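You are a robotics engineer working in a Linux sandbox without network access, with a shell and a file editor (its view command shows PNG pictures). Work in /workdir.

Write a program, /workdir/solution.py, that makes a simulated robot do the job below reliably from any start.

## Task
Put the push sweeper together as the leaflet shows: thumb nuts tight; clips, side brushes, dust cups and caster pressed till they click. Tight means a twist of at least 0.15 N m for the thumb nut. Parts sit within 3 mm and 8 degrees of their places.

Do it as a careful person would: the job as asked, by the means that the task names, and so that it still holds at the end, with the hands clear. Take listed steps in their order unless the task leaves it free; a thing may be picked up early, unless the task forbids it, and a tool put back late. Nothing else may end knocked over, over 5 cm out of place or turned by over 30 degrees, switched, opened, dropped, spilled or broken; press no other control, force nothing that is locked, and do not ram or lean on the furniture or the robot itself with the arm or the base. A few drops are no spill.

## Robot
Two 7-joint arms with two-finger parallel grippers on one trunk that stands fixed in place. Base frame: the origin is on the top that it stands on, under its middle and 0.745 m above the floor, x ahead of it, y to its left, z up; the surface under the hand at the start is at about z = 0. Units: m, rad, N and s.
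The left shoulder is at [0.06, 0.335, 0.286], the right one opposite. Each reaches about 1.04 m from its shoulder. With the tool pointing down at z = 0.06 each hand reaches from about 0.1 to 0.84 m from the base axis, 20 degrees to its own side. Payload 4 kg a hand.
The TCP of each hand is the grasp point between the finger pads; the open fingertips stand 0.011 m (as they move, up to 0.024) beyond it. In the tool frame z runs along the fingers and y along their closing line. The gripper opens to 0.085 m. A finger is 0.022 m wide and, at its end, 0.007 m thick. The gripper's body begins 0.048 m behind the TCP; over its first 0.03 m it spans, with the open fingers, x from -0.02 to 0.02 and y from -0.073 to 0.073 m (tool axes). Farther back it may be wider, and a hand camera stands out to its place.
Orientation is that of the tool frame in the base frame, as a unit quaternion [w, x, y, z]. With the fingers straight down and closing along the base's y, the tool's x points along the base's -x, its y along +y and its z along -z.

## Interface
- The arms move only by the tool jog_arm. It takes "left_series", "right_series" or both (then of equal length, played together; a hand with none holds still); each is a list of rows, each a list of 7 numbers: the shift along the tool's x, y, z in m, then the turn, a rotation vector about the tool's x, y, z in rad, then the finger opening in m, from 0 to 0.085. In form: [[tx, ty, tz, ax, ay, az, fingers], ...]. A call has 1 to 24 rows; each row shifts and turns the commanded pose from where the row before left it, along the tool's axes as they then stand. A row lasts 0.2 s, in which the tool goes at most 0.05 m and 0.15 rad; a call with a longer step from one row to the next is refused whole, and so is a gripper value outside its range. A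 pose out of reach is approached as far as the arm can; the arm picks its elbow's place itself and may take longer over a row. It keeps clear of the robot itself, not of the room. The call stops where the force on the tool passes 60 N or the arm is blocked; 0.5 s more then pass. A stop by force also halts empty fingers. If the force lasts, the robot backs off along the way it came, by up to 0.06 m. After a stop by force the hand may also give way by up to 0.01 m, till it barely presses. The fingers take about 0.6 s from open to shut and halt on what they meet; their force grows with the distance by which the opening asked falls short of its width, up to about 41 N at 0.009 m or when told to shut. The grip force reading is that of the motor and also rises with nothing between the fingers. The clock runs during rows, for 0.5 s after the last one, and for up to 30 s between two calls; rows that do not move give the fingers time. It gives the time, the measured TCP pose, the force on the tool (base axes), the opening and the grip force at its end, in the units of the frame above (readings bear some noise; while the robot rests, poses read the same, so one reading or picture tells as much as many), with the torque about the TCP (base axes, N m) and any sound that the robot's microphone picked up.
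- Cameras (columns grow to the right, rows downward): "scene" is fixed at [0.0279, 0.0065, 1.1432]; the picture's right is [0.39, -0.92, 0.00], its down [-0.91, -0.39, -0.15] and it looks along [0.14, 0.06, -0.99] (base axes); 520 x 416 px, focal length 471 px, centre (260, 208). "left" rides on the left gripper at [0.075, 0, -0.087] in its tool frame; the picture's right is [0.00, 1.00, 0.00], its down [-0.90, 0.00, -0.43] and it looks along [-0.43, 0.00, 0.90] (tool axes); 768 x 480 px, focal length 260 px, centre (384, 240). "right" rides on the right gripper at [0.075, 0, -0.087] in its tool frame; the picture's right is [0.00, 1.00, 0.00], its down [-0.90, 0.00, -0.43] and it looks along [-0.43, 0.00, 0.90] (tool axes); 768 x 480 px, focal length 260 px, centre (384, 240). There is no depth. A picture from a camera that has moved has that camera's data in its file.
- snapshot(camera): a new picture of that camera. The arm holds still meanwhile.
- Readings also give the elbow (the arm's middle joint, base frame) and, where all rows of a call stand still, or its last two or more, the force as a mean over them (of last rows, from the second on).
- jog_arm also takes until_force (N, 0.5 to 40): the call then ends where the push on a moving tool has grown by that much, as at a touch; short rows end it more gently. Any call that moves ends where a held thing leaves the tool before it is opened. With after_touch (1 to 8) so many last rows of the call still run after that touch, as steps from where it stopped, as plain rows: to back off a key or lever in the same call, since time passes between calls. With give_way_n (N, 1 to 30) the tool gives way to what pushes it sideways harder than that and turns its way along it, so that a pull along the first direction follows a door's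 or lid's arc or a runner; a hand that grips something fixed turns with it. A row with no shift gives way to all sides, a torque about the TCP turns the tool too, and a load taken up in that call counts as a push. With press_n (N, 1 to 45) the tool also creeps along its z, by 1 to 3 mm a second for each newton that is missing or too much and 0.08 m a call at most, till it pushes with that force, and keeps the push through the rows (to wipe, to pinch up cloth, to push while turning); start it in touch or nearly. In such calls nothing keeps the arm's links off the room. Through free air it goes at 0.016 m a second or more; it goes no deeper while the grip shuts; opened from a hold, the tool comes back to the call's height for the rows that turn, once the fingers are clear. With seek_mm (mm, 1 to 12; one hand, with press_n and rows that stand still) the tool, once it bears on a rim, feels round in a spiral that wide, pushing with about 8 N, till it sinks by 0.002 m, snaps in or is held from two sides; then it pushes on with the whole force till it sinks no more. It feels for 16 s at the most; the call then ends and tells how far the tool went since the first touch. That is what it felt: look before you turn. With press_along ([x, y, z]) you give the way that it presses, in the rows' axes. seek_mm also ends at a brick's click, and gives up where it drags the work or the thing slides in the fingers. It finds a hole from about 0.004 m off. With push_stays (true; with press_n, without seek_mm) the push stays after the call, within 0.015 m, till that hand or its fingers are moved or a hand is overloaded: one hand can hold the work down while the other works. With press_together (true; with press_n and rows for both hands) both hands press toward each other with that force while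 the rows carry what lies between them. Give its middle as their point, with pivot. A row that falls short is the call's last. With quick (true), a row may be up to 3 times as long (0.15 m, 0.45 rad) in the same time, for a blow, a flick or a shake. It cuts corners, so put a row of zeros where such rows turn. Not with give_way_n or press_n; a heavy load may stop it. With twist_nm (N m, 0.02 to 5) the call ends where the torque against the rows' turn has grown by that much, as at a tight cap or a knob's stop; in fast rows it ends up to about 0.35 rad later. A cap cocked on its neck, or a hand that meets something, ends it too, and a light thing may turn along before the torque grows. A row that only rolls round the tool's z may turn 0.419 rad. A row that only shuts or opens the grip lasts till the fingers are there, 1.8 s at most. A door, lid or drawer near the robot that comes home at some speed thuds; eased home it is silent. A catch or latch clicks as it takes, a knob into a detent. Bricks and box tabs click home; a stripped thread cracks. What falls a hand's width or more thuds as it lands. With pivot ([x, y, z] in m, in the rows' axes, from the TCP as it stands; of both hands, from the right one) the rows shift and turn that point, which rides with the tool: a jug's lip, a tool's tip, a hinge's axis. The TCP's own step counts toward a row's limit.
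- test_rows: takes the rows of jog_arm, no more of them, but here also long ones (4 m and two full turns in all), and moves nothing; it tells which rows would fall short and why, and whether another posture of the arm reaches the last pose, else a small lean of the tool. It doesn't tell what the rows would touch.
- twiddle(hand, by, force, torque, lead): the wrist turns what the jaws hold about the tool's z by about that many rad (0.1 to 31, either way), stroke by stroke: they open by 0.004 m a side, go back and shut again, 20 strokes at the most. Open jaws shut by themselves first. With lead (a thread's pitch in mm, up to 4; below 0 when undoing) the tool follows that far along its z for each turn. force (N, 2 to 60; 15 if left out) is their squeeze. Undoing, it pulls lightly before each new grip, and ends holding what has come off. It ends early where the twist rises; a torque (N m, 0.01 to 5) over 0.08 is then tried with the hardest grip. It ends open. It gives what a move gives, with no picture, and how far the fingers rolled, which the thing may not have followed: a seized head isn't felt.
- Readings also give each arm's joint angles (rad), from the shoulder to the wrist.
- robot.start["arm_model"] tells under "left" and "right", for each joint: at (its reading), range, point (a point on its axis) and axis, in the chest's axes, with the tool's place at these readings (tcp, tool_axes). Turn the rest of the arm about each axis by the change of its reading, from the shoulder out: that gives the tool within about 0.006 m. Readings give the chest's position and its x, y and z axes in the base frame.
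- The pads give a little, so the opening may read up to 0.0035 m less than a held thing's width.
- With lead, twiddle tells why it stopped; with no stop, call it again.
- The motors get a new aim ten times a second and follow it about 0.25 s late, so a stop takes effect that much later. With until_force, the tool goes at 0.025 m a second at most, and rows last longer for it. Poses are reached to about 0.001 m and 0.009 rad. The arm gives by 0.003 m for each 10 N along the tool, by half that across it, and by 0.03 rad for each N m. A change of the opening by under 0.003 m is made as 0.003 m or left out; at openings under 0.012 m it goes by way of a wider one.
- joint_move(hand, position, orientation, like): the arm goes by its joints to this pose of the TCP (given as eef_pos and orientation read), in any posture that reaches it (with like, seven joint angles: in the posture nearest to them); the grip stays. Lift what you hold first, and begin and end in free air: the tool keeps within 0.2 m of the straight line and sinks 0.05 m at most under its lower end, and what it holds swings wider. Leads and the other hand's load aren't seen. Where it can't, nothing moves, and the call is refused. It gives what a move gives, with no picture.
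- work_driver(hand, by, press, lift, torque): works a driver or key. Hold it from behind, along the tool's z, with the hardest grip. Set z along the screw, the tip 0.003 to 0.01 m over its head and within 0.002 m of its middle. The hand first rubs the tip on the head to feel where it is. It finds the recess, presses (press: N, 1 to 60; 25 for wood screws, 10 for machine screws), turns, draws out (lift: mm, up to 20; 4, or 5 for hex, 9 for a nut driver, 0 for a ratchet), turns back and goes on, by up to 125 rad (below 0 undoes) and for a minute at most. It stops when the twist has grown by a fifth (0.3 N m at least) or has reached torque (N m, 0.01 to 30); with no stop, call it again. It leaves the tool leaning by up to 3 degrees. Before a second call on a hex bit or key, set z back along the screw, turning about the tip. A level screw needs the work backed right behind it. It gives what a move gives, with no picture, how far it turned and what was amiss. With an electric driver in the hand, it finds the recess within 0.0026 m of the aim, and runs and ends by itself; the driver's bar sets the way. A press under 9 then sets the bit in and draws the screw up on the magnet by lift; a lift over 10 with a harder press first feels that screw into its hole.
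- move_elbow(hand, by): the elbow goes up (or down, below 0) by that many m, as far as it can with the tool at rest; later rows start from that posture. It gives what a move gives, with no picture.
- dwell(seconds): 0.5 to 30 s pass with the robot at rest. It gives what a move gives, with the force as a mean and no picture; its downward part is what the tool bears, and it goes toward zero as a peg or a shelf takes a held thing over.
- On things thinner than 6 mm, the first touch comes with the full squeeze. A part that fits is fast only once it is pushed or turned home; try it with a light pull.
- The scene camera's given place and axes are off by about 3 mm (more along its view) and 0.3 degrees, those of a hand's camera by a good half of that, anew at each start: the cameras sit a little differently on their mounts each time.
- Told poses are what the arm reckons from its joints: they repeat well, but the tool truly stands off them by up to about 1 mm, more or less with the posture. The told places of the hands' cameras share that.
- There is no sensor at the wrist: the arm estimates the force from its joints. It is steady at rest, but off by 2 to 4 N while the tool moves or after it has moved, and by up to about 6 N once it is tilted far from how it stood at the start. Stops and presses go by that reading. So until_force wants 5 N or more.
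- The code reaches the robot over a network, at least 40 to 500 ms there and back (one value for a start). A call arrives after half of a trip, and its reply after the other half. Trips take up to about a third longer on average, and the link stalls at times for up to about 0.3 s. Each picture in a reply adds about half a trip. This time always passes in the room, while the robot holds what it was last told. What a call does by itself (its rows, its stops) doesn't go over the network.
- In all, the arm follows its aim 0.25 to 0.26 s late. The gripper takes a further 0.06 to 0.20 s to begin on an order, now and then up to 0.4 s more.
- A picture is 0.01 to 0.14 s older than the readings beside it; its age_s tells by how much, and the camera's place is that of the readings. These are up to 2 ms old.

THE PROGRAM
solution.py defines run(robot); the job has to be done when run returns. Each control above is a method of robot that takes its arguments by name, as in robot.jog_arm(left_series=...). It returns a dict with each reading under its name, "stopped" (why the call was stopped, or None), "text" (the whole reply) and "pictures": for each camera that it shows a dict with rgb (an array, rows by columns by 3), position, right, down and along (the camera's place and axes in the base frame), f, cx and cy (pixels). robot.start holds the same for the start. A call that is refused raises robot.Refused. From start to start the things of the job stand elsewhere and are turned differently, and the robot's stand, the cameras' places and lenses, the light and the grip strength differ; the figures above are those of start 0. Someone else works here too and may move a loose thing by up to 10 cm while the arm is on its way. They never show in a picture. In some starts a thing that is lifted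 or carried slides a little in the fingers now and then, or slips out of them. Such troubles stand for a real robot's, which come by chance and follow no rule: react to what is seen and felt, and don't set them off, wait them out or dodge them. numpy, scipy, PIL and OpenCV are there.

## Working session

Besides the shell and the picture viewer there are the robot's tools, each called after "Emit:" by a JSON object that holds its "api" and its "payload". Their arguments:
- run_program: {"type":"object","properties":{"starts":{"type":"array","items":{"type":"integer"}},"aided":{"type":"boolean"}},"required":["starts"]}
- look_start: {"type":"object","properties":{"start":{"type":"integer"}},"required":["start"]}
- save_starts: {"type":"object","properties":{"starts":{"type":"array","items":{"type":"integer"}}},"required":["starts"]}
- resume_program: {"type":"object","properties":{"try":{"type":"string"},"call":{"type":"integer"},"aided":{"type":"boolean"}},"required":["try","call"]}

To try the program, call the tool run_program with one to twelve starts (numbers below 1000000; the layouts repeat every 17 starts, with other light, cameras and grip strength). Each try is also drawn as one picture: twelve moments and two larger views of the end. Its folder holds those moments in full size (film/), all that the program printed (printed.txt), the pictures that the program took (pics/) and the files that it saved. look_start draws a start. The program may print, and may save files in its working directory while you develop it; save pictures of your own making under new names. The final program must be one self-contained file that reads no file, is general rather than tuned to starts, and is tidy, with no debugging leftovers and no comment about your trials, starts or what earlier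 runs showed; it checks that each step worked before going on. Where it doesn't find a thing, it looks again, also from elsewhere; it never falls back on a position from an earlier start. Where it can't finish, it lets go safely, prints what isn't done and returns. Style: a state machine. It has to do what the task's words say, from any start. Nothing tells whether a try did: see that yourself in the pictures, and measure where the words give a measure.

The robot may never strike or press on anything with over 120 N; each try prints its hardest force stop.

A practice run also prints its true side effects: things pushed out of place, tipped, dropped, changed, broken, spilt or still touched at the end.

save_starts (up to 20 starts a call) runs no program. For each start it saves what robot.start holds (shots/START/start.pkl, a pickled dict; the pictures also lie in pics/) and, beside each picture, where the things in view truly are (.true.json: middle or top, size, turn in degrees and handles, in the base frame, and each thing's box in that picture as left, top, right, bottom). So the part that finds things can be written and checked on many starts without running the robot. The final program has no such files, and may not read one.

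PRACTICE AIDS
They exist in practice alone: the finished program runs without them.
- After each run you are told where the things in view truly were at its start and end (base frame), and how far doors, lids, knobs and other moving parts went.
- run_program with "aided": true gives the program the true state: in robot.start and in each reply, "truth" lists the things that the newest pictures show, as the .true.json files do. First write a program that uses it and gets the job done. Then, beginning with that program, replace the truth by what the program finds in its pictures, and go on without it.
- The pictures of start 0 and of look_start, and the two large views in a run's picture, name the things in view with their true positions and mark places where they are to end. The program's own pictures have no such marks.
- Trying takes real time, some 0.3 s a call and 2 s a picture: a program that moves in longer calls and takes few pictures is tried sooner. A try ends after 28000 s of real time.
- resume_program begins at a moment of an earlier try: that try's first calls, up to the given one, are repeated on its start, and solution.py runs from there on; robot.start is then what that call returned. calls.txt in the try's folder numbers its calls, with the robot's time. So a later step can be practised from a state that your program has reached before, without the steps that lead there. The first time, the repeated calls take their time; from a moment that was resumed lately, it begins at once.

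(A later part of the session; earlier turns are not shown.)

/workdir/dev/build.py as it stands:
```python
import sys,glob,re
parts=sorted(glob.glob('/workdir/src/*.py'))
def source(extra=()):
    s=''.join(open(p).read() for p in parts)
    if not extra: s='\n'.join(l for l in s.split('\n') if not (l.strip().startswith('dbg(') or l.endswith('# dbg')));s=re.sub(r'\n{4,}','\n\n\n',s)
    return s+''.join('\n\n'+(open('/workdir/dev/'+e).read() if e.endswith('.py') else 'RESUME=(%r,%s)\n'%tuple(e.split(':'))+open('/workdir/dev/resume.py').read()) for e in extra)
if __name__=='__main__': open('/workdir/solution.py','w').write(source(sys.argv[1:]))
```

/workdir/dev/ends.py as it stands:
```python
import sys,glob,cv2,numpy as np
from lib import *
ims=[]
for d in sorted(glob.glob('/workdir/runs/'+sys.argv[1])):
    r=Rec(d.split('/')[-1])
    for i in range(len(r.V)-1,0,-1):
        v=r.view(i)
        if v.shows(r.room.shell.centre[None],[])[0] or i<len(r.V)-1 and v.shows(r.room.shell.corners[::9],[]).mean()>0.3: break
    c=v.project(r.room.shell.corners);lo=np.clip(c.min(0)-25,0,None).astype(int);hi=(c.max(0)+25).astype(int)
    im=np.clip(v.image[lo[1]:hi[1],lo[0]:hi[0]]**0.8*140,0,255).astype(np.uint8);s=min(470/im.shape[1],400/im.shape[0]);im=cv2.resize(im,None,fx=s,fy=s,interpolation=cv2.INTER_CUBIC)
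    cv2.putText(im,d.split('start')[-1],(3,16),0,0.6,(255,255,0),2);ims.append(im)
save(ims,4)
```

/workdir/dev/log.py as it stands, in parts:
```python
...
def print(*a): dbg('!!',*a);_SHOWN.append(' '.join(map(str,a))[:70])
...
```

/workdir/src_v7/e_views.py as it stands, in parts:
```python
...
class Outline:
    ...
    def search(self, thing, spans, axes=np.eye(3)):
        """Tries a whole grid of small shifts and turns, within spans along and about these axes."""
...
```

Emit:
{"api": "run_program", "payload": {"starts": [898897,620632,811044,946713,528720,553638,962198,752489,82282,180510,458547,968536]}}

```text
start 898897: the program ran to its end; ended at 2193 s after 1213 calls; force stops 0; side effects: none; picture: runs/041_start898897/film.png
truly, at the start (base frame, m): sweeper shell middle [0.294, 0.05, 0.023], turned -90.0 degrees; small gear middle [0.072, 0.445, 0.01], turned 163.0 degrees; middle gear middle [0.164, 0.297, 0.01], turned 131.0 degrees; large gear middle [0.321, 0.386, 0.019], turned 4.0 degrees; sweeper wheel middle [0.44, -0.284, 0.033], turned -95.0 degrees; small gear middle [0.36, -0.2, 0.01], turned 45.0 degrees; middle gear middle [0.308, -0.298, 0.01], turned 107.0 degrees; large gear middle [0.587, -0.277, 0.019], turned -93.0 degrees; sweeper wheel middle [0.435, -0.336, 0.033], turned -95.0 degrees; brush roller middle [0.449, -0.178, 0.033], turned -95.0 degrees; lint comb middle [0.371, 0.514, 0.019], turned -56.0 degrees; gear cover middle [0.448, 0.078, 0.013], turned -91.0 degrees; axle clip middle [0.206, 0.433, 0.008], turned 110.0 degrees; thumb nut middle [0.223, 0.567, 0.008], turned 28.0 degrees; side brush middle [0.251, 0.278, 0.009], turned 101.0 degrees; axle clip middle [0.203, -0.25, 0.008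], turned 88.0 degrees
truly, at the end (base frame, m): sweeper shell middle [0.298, 0.041, 0.023], turned -94.0 degrees; small gear middle [0.311, 0.13, 0.021], turned 108.0 degrees; middle gear middle [0.332, 0.114, 0.021], turned 115.0 degrees; large gear middle [0.366, 0.122, 0.03], turned 56.0 degrees; sweeper wheel middle [0.288, 0.154, 0.031], turned 86.0 degrees; small gear middle [0.298, -0.049, 0.021], turned 24.0 degrees; middle gear middle [0.321, -0.037, 0.021], turned 149.0 degrees; large gear middle [0.352, -0.05, 0.03], turned 8.0 degrees; sweeper wheel middle [0.271, -0.069, 0.031], turned 85.0 degrees; brush roller middle [0.279, 0.042, 0.031], turned -94.0 degrees; lint comb middle [0.314, 0.04, 0.023], turned 86.0 degrees; gear cover middle [0.359, 0.035, 0.034], turned -95.0 degrees; axle clip middle [0.273, -0.042, 0.037], turned -95.0 degrees; dust cup middle [0.235, 0.111, 0.021], turned -95.0 degrees; thumb nut middle [0.361, 0.063, 0.045], turned 82.0 degrees; side brush middle [0.346, -0.056, 0.047], turned 130.0 degrees
1 msgs: the sweeper is put together cpu 233

start 620632: the program ran to its end; ended at 1984 s after 1222 calls; force stops 0; side effects: none; picture: runs/041_start620632/film.png
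truly, at the start (base frame, m): sweeper shell middle [0.258, 0.137, 0.023], turned -90.0 degrees; small gear middle [0.339, 0.415, 0.01], turned -17.0 degrees; large gear middle [0.251, 0.545, 0.019], turned 81.0 degrees; sweeper wheel middle [0.441, -0.228, 0.033], turned -84.0 degrees; small gear middle [0.569, -0.241, 0.01], turned -129.0 degrees; middle gear middle [0.301, -0.128, 0.01], turned 137.0 degrees; large gear middle [0.066, -0.21, 0.019], turned -38.0 degrees; sweeper wheel middle [0.445, -0.281, 0.033], turned -84.0 degrees; brush roller middle [0.431, -0.123, 0.033], turned -84.0 degrees; lint comb middle [0.324, 0.572, 0.019], turned -86.0 degrees; gear cover middle [0.42, 0.141, 0.013], turned -103.0 degrees; axle clip middle [0.407, 0.58, 0.008], turned -64.0 degrees; dust cup middle [0.217, 0.422, 0.017], turned 170.0 degrees; side brush middle [0.469, 0.437, 0.009], turned 161.0 degrees; axle clip middle [0.14, -0.064, 0.008], turned -29.0 degrees; dust cup middle [0.342, -0.22, 0.017], turned 79.0 degrees
truly, at the end (base frame, m): sweeper shell middle [0.253, 0.149, 0.023], turned -96.0 degrees; small gear middle [0.249, 0.059, 0.021], turned -35.0 degrees; middle gear middle [0.29, 0.221, 0.021], turned -7.0 degrees; sweeper wheel middle [0.247, 0.263, 0.031], turned -96.0 degrees; small gear middle [0.269, 0.237, 0.021], turned 146.0 degrees; middle gear middle [0.273, 0.07, 0.021], turned 19.0 degrees; large gear middle [0.305, 0.056, 0.03], turned -12.0 degrees; sweeper wheel middle [0.223, 0.04, 0.031], turned 84.0 degrees; brush roller middle [0.234, 0.151, 0.031], turned -96.0 degrees; lint comb middle [0.269, 0.147, 0.023], turned -96.0 degrees; gear cover middle [0.315, 0.142, 0.034], turned -96.0 degrees; axle clip middle [0.244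, 0.235, 0.037], turned -96.0 degrees; dust cup middle [0.192, 0.22, 0.021], turned -96.0 degrees; thumb nut middle [0.317, 0.169, 0.045], turned -11.0 degrees; side brush middle [0.296, 0.059, 0.047], turned 69.0 degrees; axle clip middle [0.225, 0.067, 0.037], turned 84.0 degrees
2 msgs: GET_BEARINGS: the shell is not in sight | the sweeper is put together cpu 198

start 811044: the program ran to its end; ended at 2483 s after 1272 calls; force stops 0; side effects: none; picture: runs/041_start811044/film.png
truly, at the start (base frame, m): sweeper shell middle [0.244, 0.1, 0.023], turned -90.0 degrees; small gear middle [0.148, 0.296, 0.01], turned -161.0 degrees; sweeper wheel middle [0.401, -0.245, 0.033], turned -90.0 degrees; small gear middle [0.599, -0.168, 0.01], turned -110.0 degrees; middle gear middle [0.065, -0.086, 0.01], turned -148.0 degrees; large gear middle [0.282, -0.094, 0.019], turned -107.0 degrees; sweeper wheel middle [0.399, -0.298, 0.033], turned -90.0 degrees; brush roller middle [0.401, -0.139, 0.033], turned -90.0 degrees; lint comb middle [0.249, 0.289, 0.019], turned 27.0 degrees; gear cover middle [0.387, 0.099, 0.013], turned -89.0 degrees; axle clip middle [0.06, 0.181, 0.008], turned 126.0 degrees; dust cup middle [0.345, 0.441, 0.017], turned 79.0 degrees; thumb nut middle [0.162, 0.347, 0.008], turned -7.0 degrees; side brush middle [0.385, 0.601, 0.009], turned 15.0 degrees; axle clip middle [0.084, -0.151, 0.008], turned 19.0 degrees; dust cup middle [0.281, -0.279, 0.017], turned -92.0 degrees
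truly, at the end (base frame, m): sweeper shell middle [0.244, 0.101, 0.023], turned -92.0 degrees; small gear middle [0.254, 0.19, 0.021], turned -93.0 degrees; middle gear middle [0.276, 0.176, 0.021], turned 109.0 degrees; large gear middle [0.309, 0.185, 0.03], turned -96.0 degrees; sweeper wheel middle [0.23, 0.214, 0.031], turned -92.0 degrees; small gear middle [0.246, 0.011, 0.021], turned -167.0 degrees; middle gear middle [0.269, 0.024, 0.021], turned -69.0 degrees; large gear middle [0.301, 0.012, 0.03], turned -140.0 degrees; sweeper wheel middle [0.22, -0.01, 0.031], turned 88.0 degrees; brush roller middle [0.225, 0.102, 0.031], turned 87.0 degrees; lint comb middle [0.26, 0.1, 0.023], turned 88.0 degrees; gear cover middle [0.305, 0.098, 0.034], turned 87.0 degrees; axle clip middle [0.229, 0.186, 0.037], turned -92.0 degrees; dust cup middle [0.173, 0.04, 0.021], turned -92.0 degrees; thumb nut middle [0.304, 0.071, 0.045], turned -70.0 degrees; side brush middle [0.305, 0.193, 0.047], turned 29.0 degrees
2 msgs: GRASP: the dust cup has slipped out | the sweeper is put together cpu 230

start 946713: the program ran to its end; ended at 3200 s after 1499 calls; force stops 0; side effects: none; picture: runs/041_start946713/film.png
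truly, at the start (base frame, m): sweeper shell middle [0.304, 0.04, 0.023], turned -90.0 degrees; small gear middle [0.125, 0.071, 0.01], turned -119.0 degrees; middle gear middle [0.416, 0.458, 0.01], turned -157.0 degrees; large gear middle [0.341, 0.417, 0.019], turned -75.0 degrees; sweeper wheel middle [0.453, -0.277, 0.033], turned -88.0 degrees; small gear middle [0.233, -0.191, 0.01], turned -22.0 degrees; middle gear middle [0.286, -0.309, 0.01], turned 62.0 degrees; large gear middle [0.146, -0.079, 0.019], turned 55.0 degrees; sweeper wheel middle [0.454, -0.33, 0.033], turned -88.0 degrees; brush roller middle [0.45, -0.171, 0.033], turned -88.0 degrees; lint comb middle [0.196, 0.271, 0.019], turned -149.0 degrees; gear cover middle [0.452, 0.047, 0.013], turned -96.0 degrees; axle clip middle [0.156, 0.366, 0.008], turned 148.0 degrees; dust cup middle [0.454, 0.384, 0.017], turned -166.0 degrees; thumb nut middle [0.21, 0.35, 0.008], turned 87.0 degrees; side brush middle [0.22, 0.547, 0.009], turned 124.0 degrees
truly, at the end (base frame, m): sweeper shell middle [0.305, 0.052, 0.023], turned -91.0 degrees; small gear middle [0.309, -0.038, 0.021], turned 89.0 degrees; middle gear middle [0.335, 0.128, 0.021], turned -95.0 degrees; sweeper wheel middle [0.283, -0.059, 0.031], turned 89.0 degrees; small gear middle [0.313, 0.142, 0.021], turned 148.0 degrees; middle gear middle [0.331, -0.024, 0.021], turned 101.0 degrees; large gear middle [0.364, -0.036, 0.03], turned 83.0 degrees; sweeper wheel middle [0.289, 0.166, 0.031], turned -91.0 degrees; brush roller middle [0.286, 0.053, 0.031], turned -91.0 degrees; lint comb middle [0.32, 0.052, 0.023], turned 89.0 degrees; gear cover middle [0.366, 0.051, 0.034], turned 89.0 degrees; axle clip middle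 [0.284, -0.032, 0.037], turned 89.0 degrees; dust cup middle [0.235, -0.01, 0.021], turned -91.0 degrees; thumb nut middle [0.365, 0.024, 0.045], turned 132.0 degrees; side brush middle [0.377, 0.137, 0.047], turned -92.0 degrees; axle clip middle [0.288, 0.137, 0.037], turned -91.0 degrees
4 msgs: GRASP: the small gear is no longer where it was | ALIGN: the clip has slipped out | ALIGN: the thumb nut has slipped out | the sweeper is put together cpu 374

start 528720: the program ran to its end; ended at 2351 s after 1267 calls; force stops 0; side effects: none; picture: runs/041_start528720/film.png
truly, at the start (base frame, m): sweeper shell middle [0.296, -0.054, 0.023], turned -92.0 degrees; small gear middle [0.343, 0.298, 0.01], turned -5.0 degrees; middle gear middle [0.315, 0.178, 0.01], turned 144.0 degrees; sweeper wheel middle [0.451, -0.395, 0.033], turned -90.0 degrees; small gear middle [0.146, -0.393, 0.01], turned -39.0 degrees; middle gear middle [0.121, -0.214, 0.01], turned -117.0 degrees; large gear middle [0.098, -0.141, 0.019], turned -124.0 degrees; sweeper wheel middle [0.449, -0.448, 0.033], turned -90.0 degrees; brush roller middle [0.451, -0.289, 0.033], turned -90.0 degrees; lint comb middle [0.477, 0.343, 0.019], turned 35.0 degrees; gear cover middle [0.45, -0.05, 0.013], turned -90.0 degrees; axle clip middle [0.176, 0.349, 0.008], turned -164.0 degrees; dust cup middle [0.19, 0.265, 0.017], turned 83.0 degrees; thumb nut middle [0.139, 0.052, 0.008], turned 110.0 degrees; side brush middle [0.421, 0.156, 0.009], turned -91.0 degrees; axle clip middle [0.573, -0.45, 0.008], turned 85.0 degrees
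truly, at the end (base frame, m): sweeper shell middle [0.278, -0.056, 0.023], turned -95.0 degrees; small gear middle [0.292, 0.033, 0.021], turned -3.0 degrees; middle gear middle [0.313, 0.017, 0.021], turned 120.0 degrees; large gear middle [0.347, 0.024, 0.03], turned -125.0 degrees; sweeper wheel middle [0.248, -0.166, 0.031], turned 84.0 degrees; small gear middle [0.275, -0.146, 0.021], turned -127.0 degrees; middle gear middle [0.299, -0.134, 0.021], turned 48.0 degrees; large gear middle [0.33, -0.148, 0.03], turned -66.0 degrees; sweeper wheel middle [0.269, 0.057, 0.031], turned -95.0 degrees; brush roller middle [0.258, -0.054, 0.031], turned 85.0 degrees; lint comb middle [0.293, -0.057, 0.023], turned 85.0 degrees; gear cover middle [0.338, -0.062, 0.034], turned 85.0 degrees; axle clip middle [0.267, 0.03, 0.037], turned 84.0 degrees; dust cup middle [0.215, 0.015, 0.021], turned -95.0 degrees; thumb nut middle [0.336, -0.089, 0.045], turned 32.0 degrees; side brush middle [0.344, 0.016, 0.047], turned 159.0 degrees
1 msgs: the sweeper is put together cpu 259

start 553638: the program ran to its end; ended at 2192 s after 1237 calls; force stops 0; side effects: none; picture: runs/041_start553638/film.png
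truly, at the start (base frame, m): sweeper shell middle [0.3, -0.144, 0.023], turned -91.0 degrees; small gear middle [0.352, 0.283, 0.01], turned 127.0 degrees; middle gear middle [0.155, -0.225, 0.01], turned 138.0 degrees; sweeper wheel middle [0.457, -0.499, 0.033], turned -91.0 degrees; small gear middle [0.523, -0.441, 0.01], turned -148.0 degrees; middle gear middle [0.099, -0.519, 0.01], turned 1.0 degrees; large gear middle [0.205, -0.342, 0.019], turned -48.0 degrees; sweeper wheel middle [0.455, -0.551, 0.033], turned -91.0 degrees; brush roller middle [0.458, -0.393, 0.033], turned -91.0 degrees; lint comb middle [0.117, 0.134, 0.019], turned 149.0 degrees; gear cover middle [0.451, -0.125, 0.013], turned -94.0 degrees; axle clip middle [0.308, 0.393, 0.008], turned -98.0 degrees; dust cup middle [0.335, 0.092, 0.017], turned -180.0 degrees; thumb nut middle [0.132, 0.215, 0.008], turned 8.0 degrees; side brush middle [0.443, 0.103, 0.009], turned -83.0 degrees; axle clip middle [0.303, -0.52, 0.008], turned 128.0 degrees
truly, at the end (base frame, m): sweeper shell middle [0.302, -0.141, 0.023], turned -93.0 degrees; small gear middle [0.303, -0.232, 0.021], turned -82.0 degrees; middle gear middle [0.334, -0.067, 0.021], turned 127.0 degrees; large gear middle [0.367, -0.058, 0.03], turned -87.0 degrees; sweeper wheel middle [0.289, -0.028, 0.031], turned -93.0 degrees; small gear middle [0.312, -0.052, 0.021], turned -61.0 degrees; middle gear middle [0.326, -0.219, 0.021], turned 89.0 degrees; sweeper wheel middle [0.277, -0.253, 0.031], turned 87.0 degrees; brush roller middle [0.283, -0.141, 0.031], turned 87.0 degrees; lint comb middle [0.318, -0.142, 0.023], turned -93.0 degrees; gear cover middle [0.362, -0.144, 0.034], turned -93.0 degrees; axle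 clip middle [0.278, -0.225, 0.037], turned 87.0 degrees; dust cup middle [0.236, -0.073, 0.021], turned -93.0 degrees; thumb nut middle [0.364, -0.118, 0.045], turned -130.0 degrees; side brush middle [0.37, -0.05, 0.047], turned -19.0 degrees; axle clip middle [0.287, -0.056, 0.037], turned 87.0 degrees
3 msgs: GRASP: the clip has slipped out | GRASP: the dust cup is no longer where it was | the sweeper is put together cpu 251

start 962198: the program ran to its end; ended at 2126 s after 1257 calls; force stops 0; side effects: none; picture: runs/041_start962198/film.png
truly, at the start (base frame, m): sweeper shell middle [0.29, -0.252, 0.023], turned -87.0 degrees; small gear middle [0.126, 0.083, 0.01], turned -156.0 degrees; middle gear middle [0.152, -0.263, 0.01], turned -95.0 degrees; large gear middle [0.233, 0.105, 0.019], turned 49.0 degrees; sweeper wheel middle [0.451, -0.61, 0.033], turned -85.0 degrees; small gear middle [0.259, -0.548, 0.01], turned -85.0 degrees; large gear middle [0.339, -0.469, 0.019], turned -166.0 degrees; sweeper wheel middle [0.455, -0.662, 0.033], turned -85.0 degrees; brush roller middle [0.441, -0.504, 0.033], turned -85.0 degrees; lint comb middle [0.299, 0.06, 0.019], turned -86.0 degrees; gear cover middle [0.448, -0.252, 0.013], turned -93.0 degrees; axle clip middle [0.563, 0.057, 0.008], turned -72.0 degrees; dust cup middle [0.109, -0.081, 0.017], turned 109.0 degrees; thumb nut middle [0.217, 0.011, 0.008], turned -41.0 degrees; side brush middle [0.368, 0.035, 0.009], turned -3.0 degrees; axle clip middle [0.557, -0.497, 0.008], turned -111.0 degrees
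truly, at the end (base frame, m): sweeper shell middle [0.284, -0.24, 0.023], turned -90.0 degrees; small gear middle [0.29, -0.33, 0.021], turned 34.0 degrees; middle gear middle [0.313, -0.164, 0.021], turned -156.0 degrees; large gear middle [0.345, -0.327, 0.03], turned 20.0 degrees; sweeper wheel middle [0.267, -0.127, 0.031], turned -90.0 degrees; small gear middle [0.291, -0.15, 0.021], turned -90.0 degrees; middle gear middle [0.312, -0.316, 0.021], turned -141.0 degrees; sweeper wheel middle [0.265, -0.352, 0.031], turned 91.0 degrees; brush roller middle [0.266, -0.239, 0.031], turned -90.0 degrees; lint comb middle [0.3, -0.24, 0.023], turned -91.0 degrees; gear cover middle [0.345, -0.241, 0.034], turned -91.0 degrees; axle clip middle [0.266, -0.155, 0.037], turned -91.0 degrees; dust cup middle [0.215, -0.304, 0.021], turned -90.0 degrees; thumb nut middle [0.346, -0.214, 0.045], turned -78.0 degrees; side brush middle [0.344, -0.336, 0.047], turned 179.0 degrees; axle clip middle [0.265, -0.324, 0.037], turned -90.0 degrees
3 msgs: ALIGN: the small gear has slipped out | GRASP: the middle gear is no longer where it was | the sweeper is put together cpu 232

start 752489: the program ran to its end; ended at 2151 s after 1261 calls; force stops 0; side effects: none; picture: runs/041_start752489/film.png
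truly, at the start (base frame, m): sweeper shell middle [0.304, -0.167, 0.023], turned -88.0 degrees; small gear middle [0.451, 0.109, 0.01], turned 105.0 degrees; middle gear middle [0.304, 0.394, 0.01], turned -98.0 degrees; large gear middle [0.441, 0.336, 0.019], turned -122.0 degrees; sweeper wheel middle [0.456, -0.476, 0.033], turned -88.0 degrees; middle gear middle [0.562, -0.576, 0.01], turned -153.0 degrees; large gear middle [0.383, -0.663, 0.019], turned 64.0 degrees; sweeper wheel middle [0.456, -0.529, 0.033], turned -88.0 degrees; brush roller middle [0.453, -0.37, 0.033], turned -88.0 degrees; lint comb middle [0.436, 0.01, 0.019], turned 178.0 degrees; gear cover middle [0.451, -0.152, 0.013], turned -91.0 degrees; axle clip middle [0.339, 0.248, 0.008], turned 56.0 degrees; dust cup middle [0.256, 0.094, 0.017], turned 39.0 degrees; side brush middle [0.141, 0.219, 0.009], turned 101.0 degrees; axle clip middle [0.294, -0.344, 0.008], turned -161.0 degrees; dust cup middle [0.112, -0.212, 0.017], turned -34.0 degrees
truly, at the end (base frame, m): sweeper shell middle [0.291, -0.178, 0.023], turned -92.0 degrees; small gear middle [0.3, -0.089, 0.021], turned 58.0 degrees; middle gear middle [0.317, -0.255, 0.021], turned -51.0 degrees; sweeper wheel middle [0.275, -0.065, 0.031], turned 87.0 degrees; small gear middle [0.294, -0.268, 0.021], turned -66.0 degrees; middle gear middle [0.322, -0.103, 0.021], turned 84.0 degrees; large gear middle [0.35, -0.267, 0.03], turned 171.0 degrees; sweeper wheel middle [0.268, -0.289, 0.031], turned 88.0 degrees; brush roller middle [0.272, -0.177, 0.031], turned 88.0 degrees; lint comb middle [0.307, -0.178, 0.023], turned -92.0 degrees; gear cover middle [0.353, -0.18, 0.034], turned -92.0 degrees; axle clip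 middle [0.275, -0.093, 0.037], turned -93.0 degrees; dust cup middle [0.224, -0.112, 0.021], turned -92.0 degrees; thumb nut middle [0.353, -0.153, 0.045], turned 101.0 degrees; side brush middle [0.355, -0.102, 0.047], turned 178.0 degrees; axle clip middle [0.27, -0.262, 0.037], turned -93.0 degrees
2 msgs: ALIGN: the dust cup has slipped out | the sweeper is put together cpu 267

start 82282: the program ran to its end; ended at 2069 s after 1219 calls; force stops 0; side effects: none; picture: runs/041_start82282/film.png
truly, at the start (base frame, m): sweeper shell middle [0.304, 0.146, 0.023], turned -90.0 degrees; small gear middle [0.223, 0.365, 0.01], turned 45.0 degrees; middle gear middle [0.091, 0.426, 0.01], turned 21.0 degrees; large gear middle [0.385, 0.355, 0.019], turned -36.0 degrees; sweeper wheel middle [0.451, -0.195, 0.033], turned -90.0 degrees; small gear middle [0.526, -0.184, 0.01], turned -30.0 degrees; middle gear middle [0.28, -0.225, 0.01], turned -85.0 degrees; sweeper wheel middle [0.449, -0.248, 0.033], turned -90.0 degrees; brush roller middle [0.451, -0.089, 0.033], turned -90.0 degrees; lint comb middle [0.071, 0.509, 0.019], turned -5.0 degrees; gear cover middle [0.45, 0.143, 0.013], turned -89.0 degrees; axle clip middle [0.449, 0.351, 0.008], turned 79.0 degrees; dust cup middle [0.288, 0.543, 0.017], turned 169.0 degrees; thumb nut middle [0.514, 0.413, 0.008], turned 85.0 degrees; side brush middle [0.481, 0.572, 0.009], turned -2.0 degrees; axle clip middle [0.145, 0.208, 0.008], turned 73.0 degrees
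truly, at the end (base frame, m): sweeper shell middle [0.291, 0.154, 0.023], turned -92.0 degrees; small gear middle [0.293, 0.064, 0.021], turned -95.0 degrees; middle gear middle [0.321, 0.229, 0.021], turned -95.0 degrees; sweeper wheel middle [0.268, 0.042, 0.031], turned 87.0 degrees; small gear middle [0.3, 0.244, 0.021], turned 51.0 degrees; middle gear middle [0.316, 0.077, 0.021], turned -102.0 degrees; large gear middle [0.349, 0.065, 0.03], turned 135.0 degrees; sweeper wheel middle [0.275, 0.267, 0.031], turned 87.0 degrees; brush roller middle [0.271, 0.155, 0.031], turned -92.0 degrees; lint comb middle [0.306, 0.153, 0.023], turned -92.0 degrees; gear cover middle [0.352, 0.152, 0.034], turned 88.0 degrees; axle clip middle [0.268, 0.07, 0.037], turned -92.0 degrees; dust cup middle [0.219, 0.092, 0.021], turned -92.0 degrees; thumb nut middle [0.353, 0.179, 0.045], turned 28.0 degrees; side brush middle [0.357, 0.247, 0.047], turned -16.0 degrees; axle clip middle [0.275, 0.239, 0.037], turned -92.0 degrees
1 msgs: the sweeper is put together cpu 227

start 180510: the program ran to its end; ended at 2114 s after 1324 calls; force stops 0; side effects: none; picture: runs/041_start180510/film.png
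truly, at the start (base frame, m): sweeper shell middle [0.268, -0.048, 0.023], turned -87.0 degrees; small gear middle [0.327, 0.344, 0.01], turned 80.0 degrees; middle gear middle [0.416, 0.303, 0.01], turned 125.0 degrees; large gear middle [0.162, 0.418, 0.019], turned -177.0 degrees; sweeper wheel middle [0.451, -0.395, 0.033], turned -90.0 degrees; small gear middle [0.334, -0.247, 0.01], turned -58.0 degrees; middle gear middle [0.129, -0.241, 0.01], turned -180.0 degrees; large gear middle [0.046, -0.463, 0.019], turned -178.0 degrees; sweeper wheel middle [0.449, -0.448, 0.033], turned -90.0 degrees; brush roller middle [0.451, -0.289, 0.033], turned -90.0 degrees; lint comb middle [0.316, 0.226, 0.019], turned 23.0 degrees; gear cover middle [0.46, -0.071, 0.013], turned -94.0 degrees; axle clip middle [0.433, 0.245, 0.008], turned -162.0 degrees; dust cup middle [0.339, 0.144, 0.017], turned -15.0 degrees; thumb nut middle [0.26, 0.169, 0.008], turned -156.0 degrees; side brush middle [0.455, 0.124, 0.009], turned 12.0 degrees
truly, at the end (base frame, m): sweeper shell middle [0.263, -0.045, 0.023], turned -88.0 degrees; small gear middle [0.266, 0.046, 0.021], turned 91.0 degrees; middle gear middle [0.289, 0.032, 0.021], turned 134.0 degrees; large gear middle [0.321, 0.044, 0.03], turned -87.0 degrees; sweeper wheel middle [0.24, 0.067, 0.031], turned -89.0 degrees; small gear middle [0.271, -0.134, 0.021], turned 125.0 degrees; middle gear middle [0.293, -0.12, 0.021], turned 172.0 degrees; large gear middle [0.326, -0.129, 0.03], turned -119.0 degrees; sweeper wheel middle [0.247, -0.157, 0.031], turned 91.0 degrees; brush roller middle [0.243, -0.045, 0.031], turned 92.0 degrees; lint comb middle [0.278, -0.044, 0.023], turned 92.0 degrees; gear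 cover middle [0.323, -0.043, 0.034], turned 91.0 degrees; axle clip middle [0.241, 0.039, 0.037], turned 91.0 degrees; dust cup middle [0.195, -0.111, 0.021], turned -88.0 degrees; thumb nut middle [0.323, -0.016, 0.045], turned -149.0 degrees; side brush middle [0.33, 0.046, 0.047], turned -74.0 degrees
1 msgs: the sweeper is put together cpu 276

start 458547: the program ran to its end; ended at 3138 s after 1576 calls; force stops 0; side effects: none; picture: runs/041_start458547/film.png
truly, at the start (base frame, m): sweeper shell middle [0.249, -0.13, 0.023], turned -48.0 degrees; small gear middle [0.253, 0.082, 0.01], turned -37.0 degrees; middle gear middle [0.125, -0.27, 0.01], turned -69.0 degrees; large gear middle [0.048, -0.18, 0.019], turned -124.0 degrees; sweeper wheel middle [0.609, -0.244, 0.033], turned -45.0 degrees; small gear middle [0.525, -0.25, 0.01], turned -5.0 degrees; middle gear middle [0.423, -0.257, 0.01], turned -127.0 degrees; large gear middle [0.528, -0.511, 0.019], turned -115.0 degrees; sweeper wheel middle [0.646, -0.282, 0.033], turned -45.0 degrees; brush roller middle [0.534, -0.169, 0.033], turned -45.0 degrees; lint comb middle [0.073, 0.158, 0.019], turned 60.0 degrees; gear cover middle [0.369, -0.018, 0.013], turned -45.0 degrees; axle clip middle [-0.005, 0.188, 0.008], turned -169.0 degrees; dust cup middle [0.11, 0.065, 0.017], turned 56.0 degrees; thumb nut middle [-0.136, -0.019, 0.008], turned -176.0 degrees; side brush middle [0.223, 0.256, 0.009], turned -33.0 degrees
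truly, at the end (base frame, m): sweeper shell middle [0.25, -0.134, 0.023], turned -47.0 degrees; small gear middle [0.193, -0.064, 0.021], turned -144.0 degrees; middle gear middle [0.219, -0.059, 0.021], turned -18.0 degrees; large gear middle [0.236, -0.029, 0.03], turned 88.0 degrees; sweeper wheel middle [0.16, -0.065, 0.031], turned -47.0 degrees; small gear middle [0.316, -0.196, 0.021], turned 103.0 degrees; middle gear middle [0.323, -0.17, 0.021], turned 64.0 degrees; sweeper wheel middle [0.312, -0.229, 0.031], turned 133.0 degrees; brush roller middle [0.236, -0.147, 0.031], turned -47.0 degrees; lint comb middle [0.262, -0.123, 0.023], turned 133.0 degrees; gear cover middle [0.295, -0.092, 0.034], turned 132.0 degrees; axle clip middle [0.179, -0.085, 0.037], turned -48.0 degrees; dust cup middle [0.243, -0.228, 0.021], turned -47.0 degrees; thumb nut middle [0.276, -0.072, 0.045], turned -139.0 degrees; side brush middle [0.243, -0.033, 0.047], turned -120.0 degrees; axle clip middle [0.294, -0.209, 0.037], turned 132.0 degrees
8 msgs: ALIGN: the small gear has slipped out | GRASP: the fingers don't find the small gear as it was seen | SET_ASIDE: the dust cup has slipped out | the sweeper is put together cpu 509

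start 968536: the program ran to its end; ended at 1902 s after 1179 calls; force stops 0; side effects: none; picture: runs/041_start968536/film.png
truly, at the start (base frame, m): sweeper shell middle [0.289, -0.072, 0.023], turned -90.0 degrees; small gear middle [0.149, 0.125, 0.01], turned -150.0 degrees; middle gear middle [0.371, 0.224, 0.01], turned 149.0 degrees; large gear middle [0.062, 0.217, 0.019], turned 93.0 degrees; sweeper wheel middle [0.452, -0.374, 0.033], turned -94.0 degrees; middle gear middle [0.6, -0.32, 0.01], turned 162.0 degrees; large gear middle [0.095, -0.078, 0.019], turned 13.0 degrees; sweeper wheel middle [0.447, -0.426, 0.033], turned -94.0 degrees; brush roller middle [0.461, -0.268, 0.033], turned -94.0 degrees; lint comb middle [0.493, 0.319, 0.019], turned 7.0 degrees; gear cover middle [0.457, 0.069, 0.013], turned -95.0 degrees; dust cup middle [0.274, 0.137, 0.017], turned -180.0 degrees; thumb nut middle [0.143, 0.376, 0.008], turned -40.0 degrees; side brush middle [0.162, 0.237, 0.009], turned -31.0 degrees; axle clip middle [0.488, -0.483, 0.008], turned 105.0 degrees; dust cup middle [0.265, -0.46, 0.017], turned -122.0 degrees
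truly, at the end (base frame, m): sweeper shell middle [0.29, -0.071, 0.023], turned -92.0 degrees; small gear middle [0.299, 0.019, 0.021], turned 15.0 degrees; middle gear middle [0.321, 0.004, 0.021], turned 66.0 degrees; large gear middle [0.348, -0.159, 0.03], turned 75.0 degrees; sweeper wheel middle [0.275, 0.042, 0.031], turned 88.0 degrees; small gear middle [0.293, -0.161, 0.021], turned 14.0 degrees; middle gear middle [0.316, -0.148, 0.021], turned -44.0 degrees; large gear middle [0.354, 0.014, 0.03], turned 101.0 degrees; sweeper wheel middle [0.267, -0.182, 0.031], turned -92.0 degrees; brush roller middle [0.271, -0.069, 0.031], turned 88.0 degrees; lint comb middle [0.305, -0.071, 0.023], turned 88.0 degrees; gear cover middle [0.351, -0.073, 0.034], turned -92.0 degrees; axle clip middle [0.274, 0.014, 0.037], turned 88.0 degrees; dust cup middle [0.219, -0.133, 0.021], turned -92.0 degrees; thumb nut middle [0.35, -0.1, 0.045], turned -29.0 degrees; side brush middle [0.348, -0.15, 0.047], turned -2.0 degrees
1 msgs: the sweeper is put together cpu 217
```

```bash
cd /workdir; for d in runs/041_*; do echo "$d snaps $(grep -c 'heard.*\(snap\|click\)' $d/log.txt) thud $(grep -c 'heard.*thud' $d/log.txt) records $(grep -c ' RECORD' $d/log.txt) slips $(grep -c 'slipped' $d/log.txt)"; grep -B3 'RELEASE' $d/log.txt | grep twists | sed 's/.*twists//' | cut -d']' -f1 | awk '{print "   ", $(NF-2), $(NF-1), $NF}' | tr '\n' ' '; echo; done; grep '!!' runs/041_start458547/log.txt; diff -r src src_v7 && echo same; cd dev; python ends.py '041_*'
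```

```text
runs/041_start180510 snaps 7 thud 0 records 20 slips 0

runs/041_start458547 snaps 7 thud 0 records 20 slips 2

runs/041_start528720 snaps 7 thud 0 records 20 slips 0

runs/041_start553638 snaps 7 thud 0 records 20 slips 1

runs/041_start620632 snaps 7 thud 0 records 20 slips 0

runs/041_start752489 snaps 7 thud 0 records 20 slips 1

runs/041_start811044 snaps 7 thud 0 records 20 slips 1

runs/041_start82282 snaps 7 thud 0 records 20 slips 0

runs/041_start898897 snaps 7 thud 0 records 20 slips 0

runs/041_start946713 snaps 7 thud 0 records 20 slips 2

runs/041_start962198 snaps 7 thud 0 records 20 slips 1

runs/041_start968536 snaps 7 thud 0 records 20 slips 0

[2] !! GET_BEARINGS: the shell is not in sight
[73] !! ALIGN: the small gear has slipped out
[104] !! GRASP: the fingers don't find the small gear as it was seen
[127] !! GRASP: the fingers don't find the small gear as it was seen
[150] !! GRASP: the fingers don't find the small gear as it was seen
[180] !! GRASP: the fingers don't find the small gear as it was seen
[1448] !! SET_ASIDE: the dust cup has slipped out
[1574] !! the sweeper is put together
same
```

View /workdir/v/a.png

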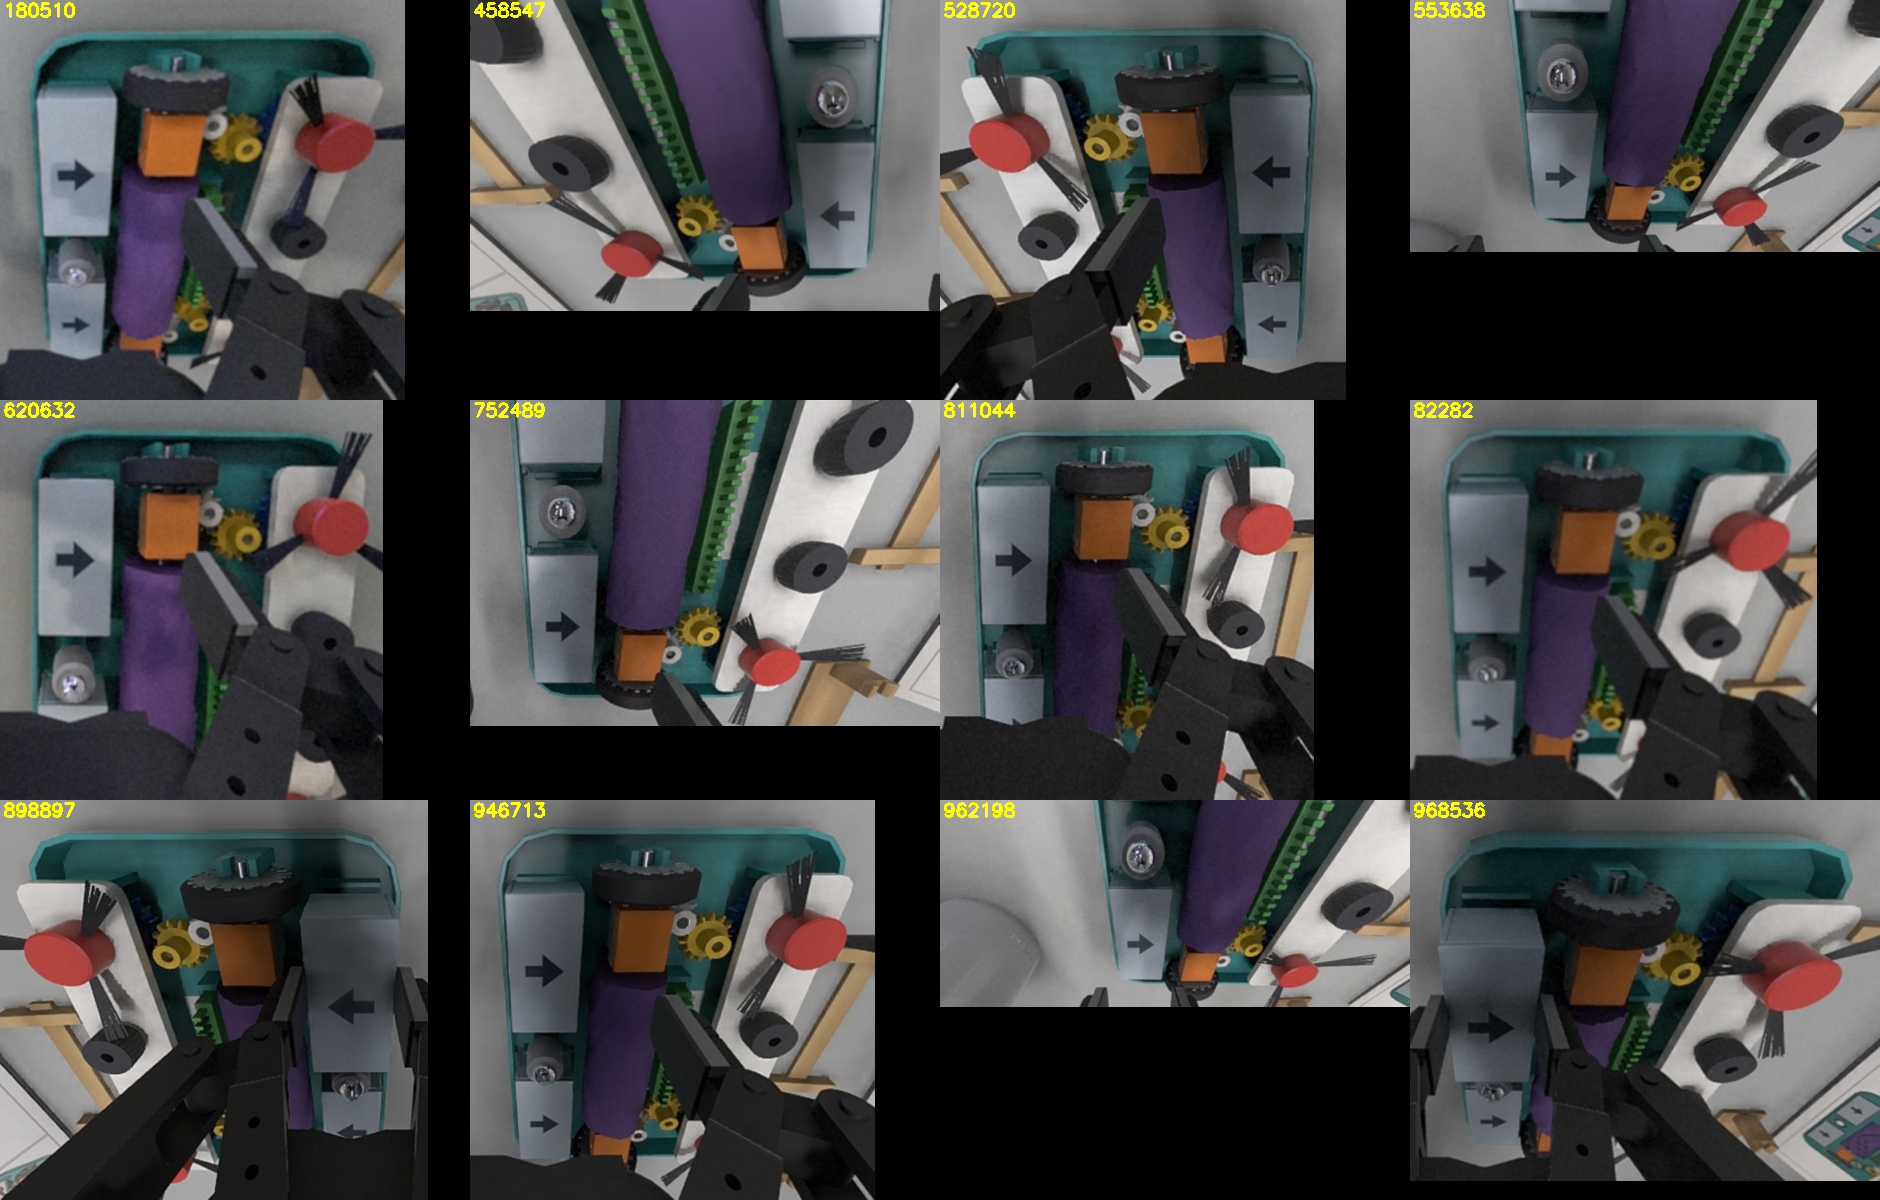

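```bash
cd /workdir; python - <<'EOF'
import glob,re,numpy as np
for d in sorted(glob.glob('runs/041_*')):
    last=None;out=[]
    for l in open(d+'/log.txt'):
        if 'twists' in l: last=np.array(re.search(r'twists \[(.*?)\]',l).group(1).split(),float)
        if 'RECORD' in l and last is not None: out.append((round(last[-3:].mean(),2),len(last)));last=None
    print(d[5:],[(float(a),b) for a,b in out])
EOF
awk -F'[][]' '$2>=70 && $2<=235' runs/041_start458547/log.txt | grep -v 'notice\|CHOOSE\|RECOVER\|APPROACH' | cut -c1-150
```

```text
041_start180510 [(0.4, 3), (0.23, 7)]
041_start458547 [(0.26, 3), (0.23, 3)]
041_start528720 [(0.22, 5), (0.35, 3)]
041_start553638 [(0.23, 3), (0.25, 6)]
041_start620632 [(0.25, 3), (0.39, 3)]
041_start752489 [(0.25, 3), (0.3, 5)]
041_start811044 [(0.25, 5), (0.36, 3)]
041_start82282 [(0.26, 4), (0.22, 5)]
041_start898897 [(0.31, 3), (0.28, 3)]
041_start946713 [(0.47, 3), (0.52, 3)]
041_start962198 [(0.24, 3), (0.32, 7)]
041_start968536 [(0.34, 3), (0.31, 4)]
[71]   width 13.3 missed [-0.02  0.15 -0.52] [-0.1 -0.   0.2] [-0.7  1.5  1.1]
[72] ALIGN 250.3
[73] !! ALIGN: the small gear has slipped out
[77]   missed caster [0.065 0.027 0.011] 0.11
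[77] SEARCH 257.4
[85]   located small gear 0.61 [ 0.27  -0.036  0.015] up [ 0.915  0.176 -0.362] askew
[91]   located small gear 0.69 [0.253 0.083 0.009] up [-0.001  0.004  1.   ] 
[91] PLAN small gear right 8.37 staged [ 0.27  -0.036  0.015] w 25.6 lean 7 14
[93]   seen 0 True [0. 0. 0.] [0. 0. 0.]
[93] GRASP 324.0
[95]   close 0.69 [ 1.19 -0.07 -0.64] [ 1.  -3.   0.2]
[104]   width 29.2 missed [-0.41 -0.61 -0.22] [0.  0.  0.2] [-0.9 -0.2  1.1]
[104] !! GRASP: the fingers don't find the small gear as it was seen
[108]   shell 0.63 0.81 [-6.04  7.09  0.31] [-0.1  0.  -3.9]
[108] SEARCH 348.3
[114]   located small gear 0.69 [ 0.268 -0.036  0.015] up [-0.233 -0.87  -0.435] askew
[114] PLAN small gear right 8.82 staged [ 0.268 -0.036  0.015] w 25.6 lean 11 14
[116]   seen 0 True [0. 0. 0.] [0. 0. 0.]
[116] GRASP 394.2
[118]   close 0.72 [ 0.71 -1.01  0.19] [-0.3 -0.2  0.5]
[127]   width 29.2 missed [ 0.92 -0.11  0.41] [-0.1 -0.2 -0. ] [-0.4  1.3  1.8]
[127] !! GRASP: the fingers don't find the small gear as it was seen
[131] SEARCH 418.1
[137]   located small gear 0.48 [ 0.266 -0.037  0.012] up [-0.877 -0.001 -0.481] 
[137] PLAN small gear right 11.2 staged [ 0.266 -0.037  0.012] w 25.6 lean 14 14
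[139]   seen 0 True [0. 0. 0.] [0. 0. 0.]
[139] GRASP 464.4
[141]   close 0.48 [ 0.75  1.1  -1.34] [-0.2 -0.  -0.1]
[150]   width 29.2 missed [0.4  0.34 0.42] [-0.3 -0.1 -0.1] [-0.4  1.2 -1.7]
[150] !! GRASP: the fingers don't find the small gear as it was seen
[154]   shell 0.65 0.79 [ 6.49 -8.96  0.04] [-0.1  0.1  5.5]
[154] SEARCH 488.1
[160]   located small gear 0.49 [ 0.266 -0.038  0.013] up [-0.854  0.184 -0.486] 
[160] PLAN small gear left 9.69 staged [ 0.266 -0.038  0.013] w 25.6 lean 29 29
[163]   felt 0 0.3 0.5 0.0064
[169]   seen 0 True [0. 0. 0.] [0. 0. 0.]
[169] GRASP 551.1
[171]   close 0.59 [ 0.89 -2.15 -2.79] [-6.6  1.4 -3.8]
[180]   width 29.6 missed [-0.11  0.33  0.81] [-0.1 -0.1 -0. ] [ 2.6 -0.2  0. ]
[180] !! GRASP: the fingers don't find the small gear as it was seen
[184] SEARCH 574.7
[190]   located small gear 0.63 [ 0.263 -0.038  0.016] up [ 0.628 -0.649 -0.429] askew
[190] PLAN small gear left 9.92 staged [ 0.263 -0.038  0.016] w 25.6 lean 15 1
[192]   seen 0 True [0. 0. 0.] [0. 0. 0.]
[192] GRASP 613.2
[194]   close 0.75 [-0.23 -0.54  0.43] [-0.4  0.1  2.2]
[204]   width 27.2 missed [0.45 0.13 1.12] [-0.   0.1  0.2] [ 0.3 -1.   1.9]
[206] SET_ASIDE 634.7
[208]   load 0.65 0.73 [ 0.1 -0.2  0.1] 4.6 27.2 
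[223]   located small gear 0.64 [ 0.457 -0.198  0.011] up [-0.836  0.265 -0.481] 
[223] PLAN small gear left 0.55 [0.006 0.09  0.011] [0.253 0.083 0.009] w 14.0 lean 0 0
[225]   seen 0.73 True [0. 0. 0.] [0. 0. 0.]
[225] GRASP 679.0
[227]   close 0.75 [-0.28 -0.12  0.1 ] [-0.  0.  1.]
```

```bash
cd /workdir; python dev/build.py; cp solution.py final_v7.py; wc -l solution.py; python -m py_compile solution.py && echo compiled
grep -n 'dbg\|open(\|pickle\|truth\|imwrite\|\.save\|sleep' solution.py; awk 'length>120{print "long",NR}' solution.py
grep -n -i '#.*\(trial\|start [0-9]\|run [0-9]\|layout\|earlier\)' solution.py
python - <<'EOF'
import ast,re,builtins
s=open('/workdir/solution.py').read();t=ast.parse(s)
names=set()
for n in ast.walk(t):
    if isinstance(n,(ast.FunctionDef,ast.ClassDef)): names.add(n.name)
    elif isinstance(n,ast.Name) and isinstance(n.ctx,ast.Store): names.add(n.id)
    elif isinstance(n,(ast.Import,ast.ImportFrom)): names|={(a.asname or a.name).split('.')[0] for a in n.names}
    elif isinstance(n,ast.arg): names.add(n.arg)
    elif isinstance(n,ast.ExceptHandler) and n.name: names.add(n.name)
print('once:',[n for n in names if len(re.findall(r'\b'+n+r'\b',s,re.I))==1])
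print('undefined:',{n.id for n in ast.walk(t) if isinstance(n,ast.Name) and isinstance(n.ctx,ast.Load)}-names-set(dir(builtins)))
for f in ast.walk(t):
    if isinstance(f,ast.FunctionDef):
        st={n.id for n in ast.walk(f) if isinstance(n,ast.Name) and isinstance(n.ctx,ast.Store)};ld={n.id for n in ast.walk(f) if isinstance(n,ast.Name) and isinstance(n.ctx,ast.Load)}
        if st-ld-{'_'}: print('unused local',f.name,st-ld-{'_'})
EOF
sed -n 1,45p solution.py
python - <<'EOF'
import random,glob,collections
used={int(d.split('start')[1]) for d in glob.glob('/workdir/runs/*start*')}
c=collections.Counter(int(d.split('start')[1])%17 for d in glob.glob('/workdir/runs/041*start*'))
L=sorted(range(17),key=lambda l:(c[l],random.random()))[:12]
S=[17*random.randrange(100,58000)+l for l in L];print(S,set(S)&used)
EOF
```

```text
2964 solution.py
compiled
once: ['__getitem__', '__post_init__', '__add__', '__len__']
undefined: set()
"""Assembles the push sweeper, step by step as its leaflet shows.

The hands' cameras find the shell and the parts by fitting their shapes to the pictures (Scout). For each part an arm
and a grasp are chosen, with a stop on the table where it has to be turned over or change hands (Planner). The state
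machine (Job) takes it, feels it into its place, presses it till it clicks or screws it tight, and checks that it sits
before it goes on to the next one.
"""
import itertools
import math
import re
from contextlib import suppress
from dataclasses import dataclass, field, replace
from enum import Enum, auto
from functools import lru_cache, partial

import cv2
import numpy as np
from scipy.sparse.csgraph import dijkstra
from scipy.spatial import ConvexHull, QhullError
from scipy.spatial.transform import Rotation

MM = 0.001
DEG = math.pi / 180
EX, EY, EZ = np.eye(3)
DOWN = np.diag([-1.0, 1.0, -1.0])


# ---------------------------------------------------------------- rigid motions

def turn(vector):
    """The rotation matrix of a rotation vector."""
    return cv2.Rodrigues(np.asarray(vector, float))[0]


def turn_of(matrix):
    """The rotation vector of a rotation matrix or of a frame."""
    return Rotation.from_matrix(matrix[:3, :3]).as_rotvec()


def pose(place=(0, 0, 0), axes=np.eye(3)):
    result = np.eye(4)
    result[:3, :3], result[:3, 3] = axes, place
    return result


[619558, 238405, 213123, 409350, 138661, 175953, 444946, 847520, 979502, 661431, 483656, 67505] set()
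```

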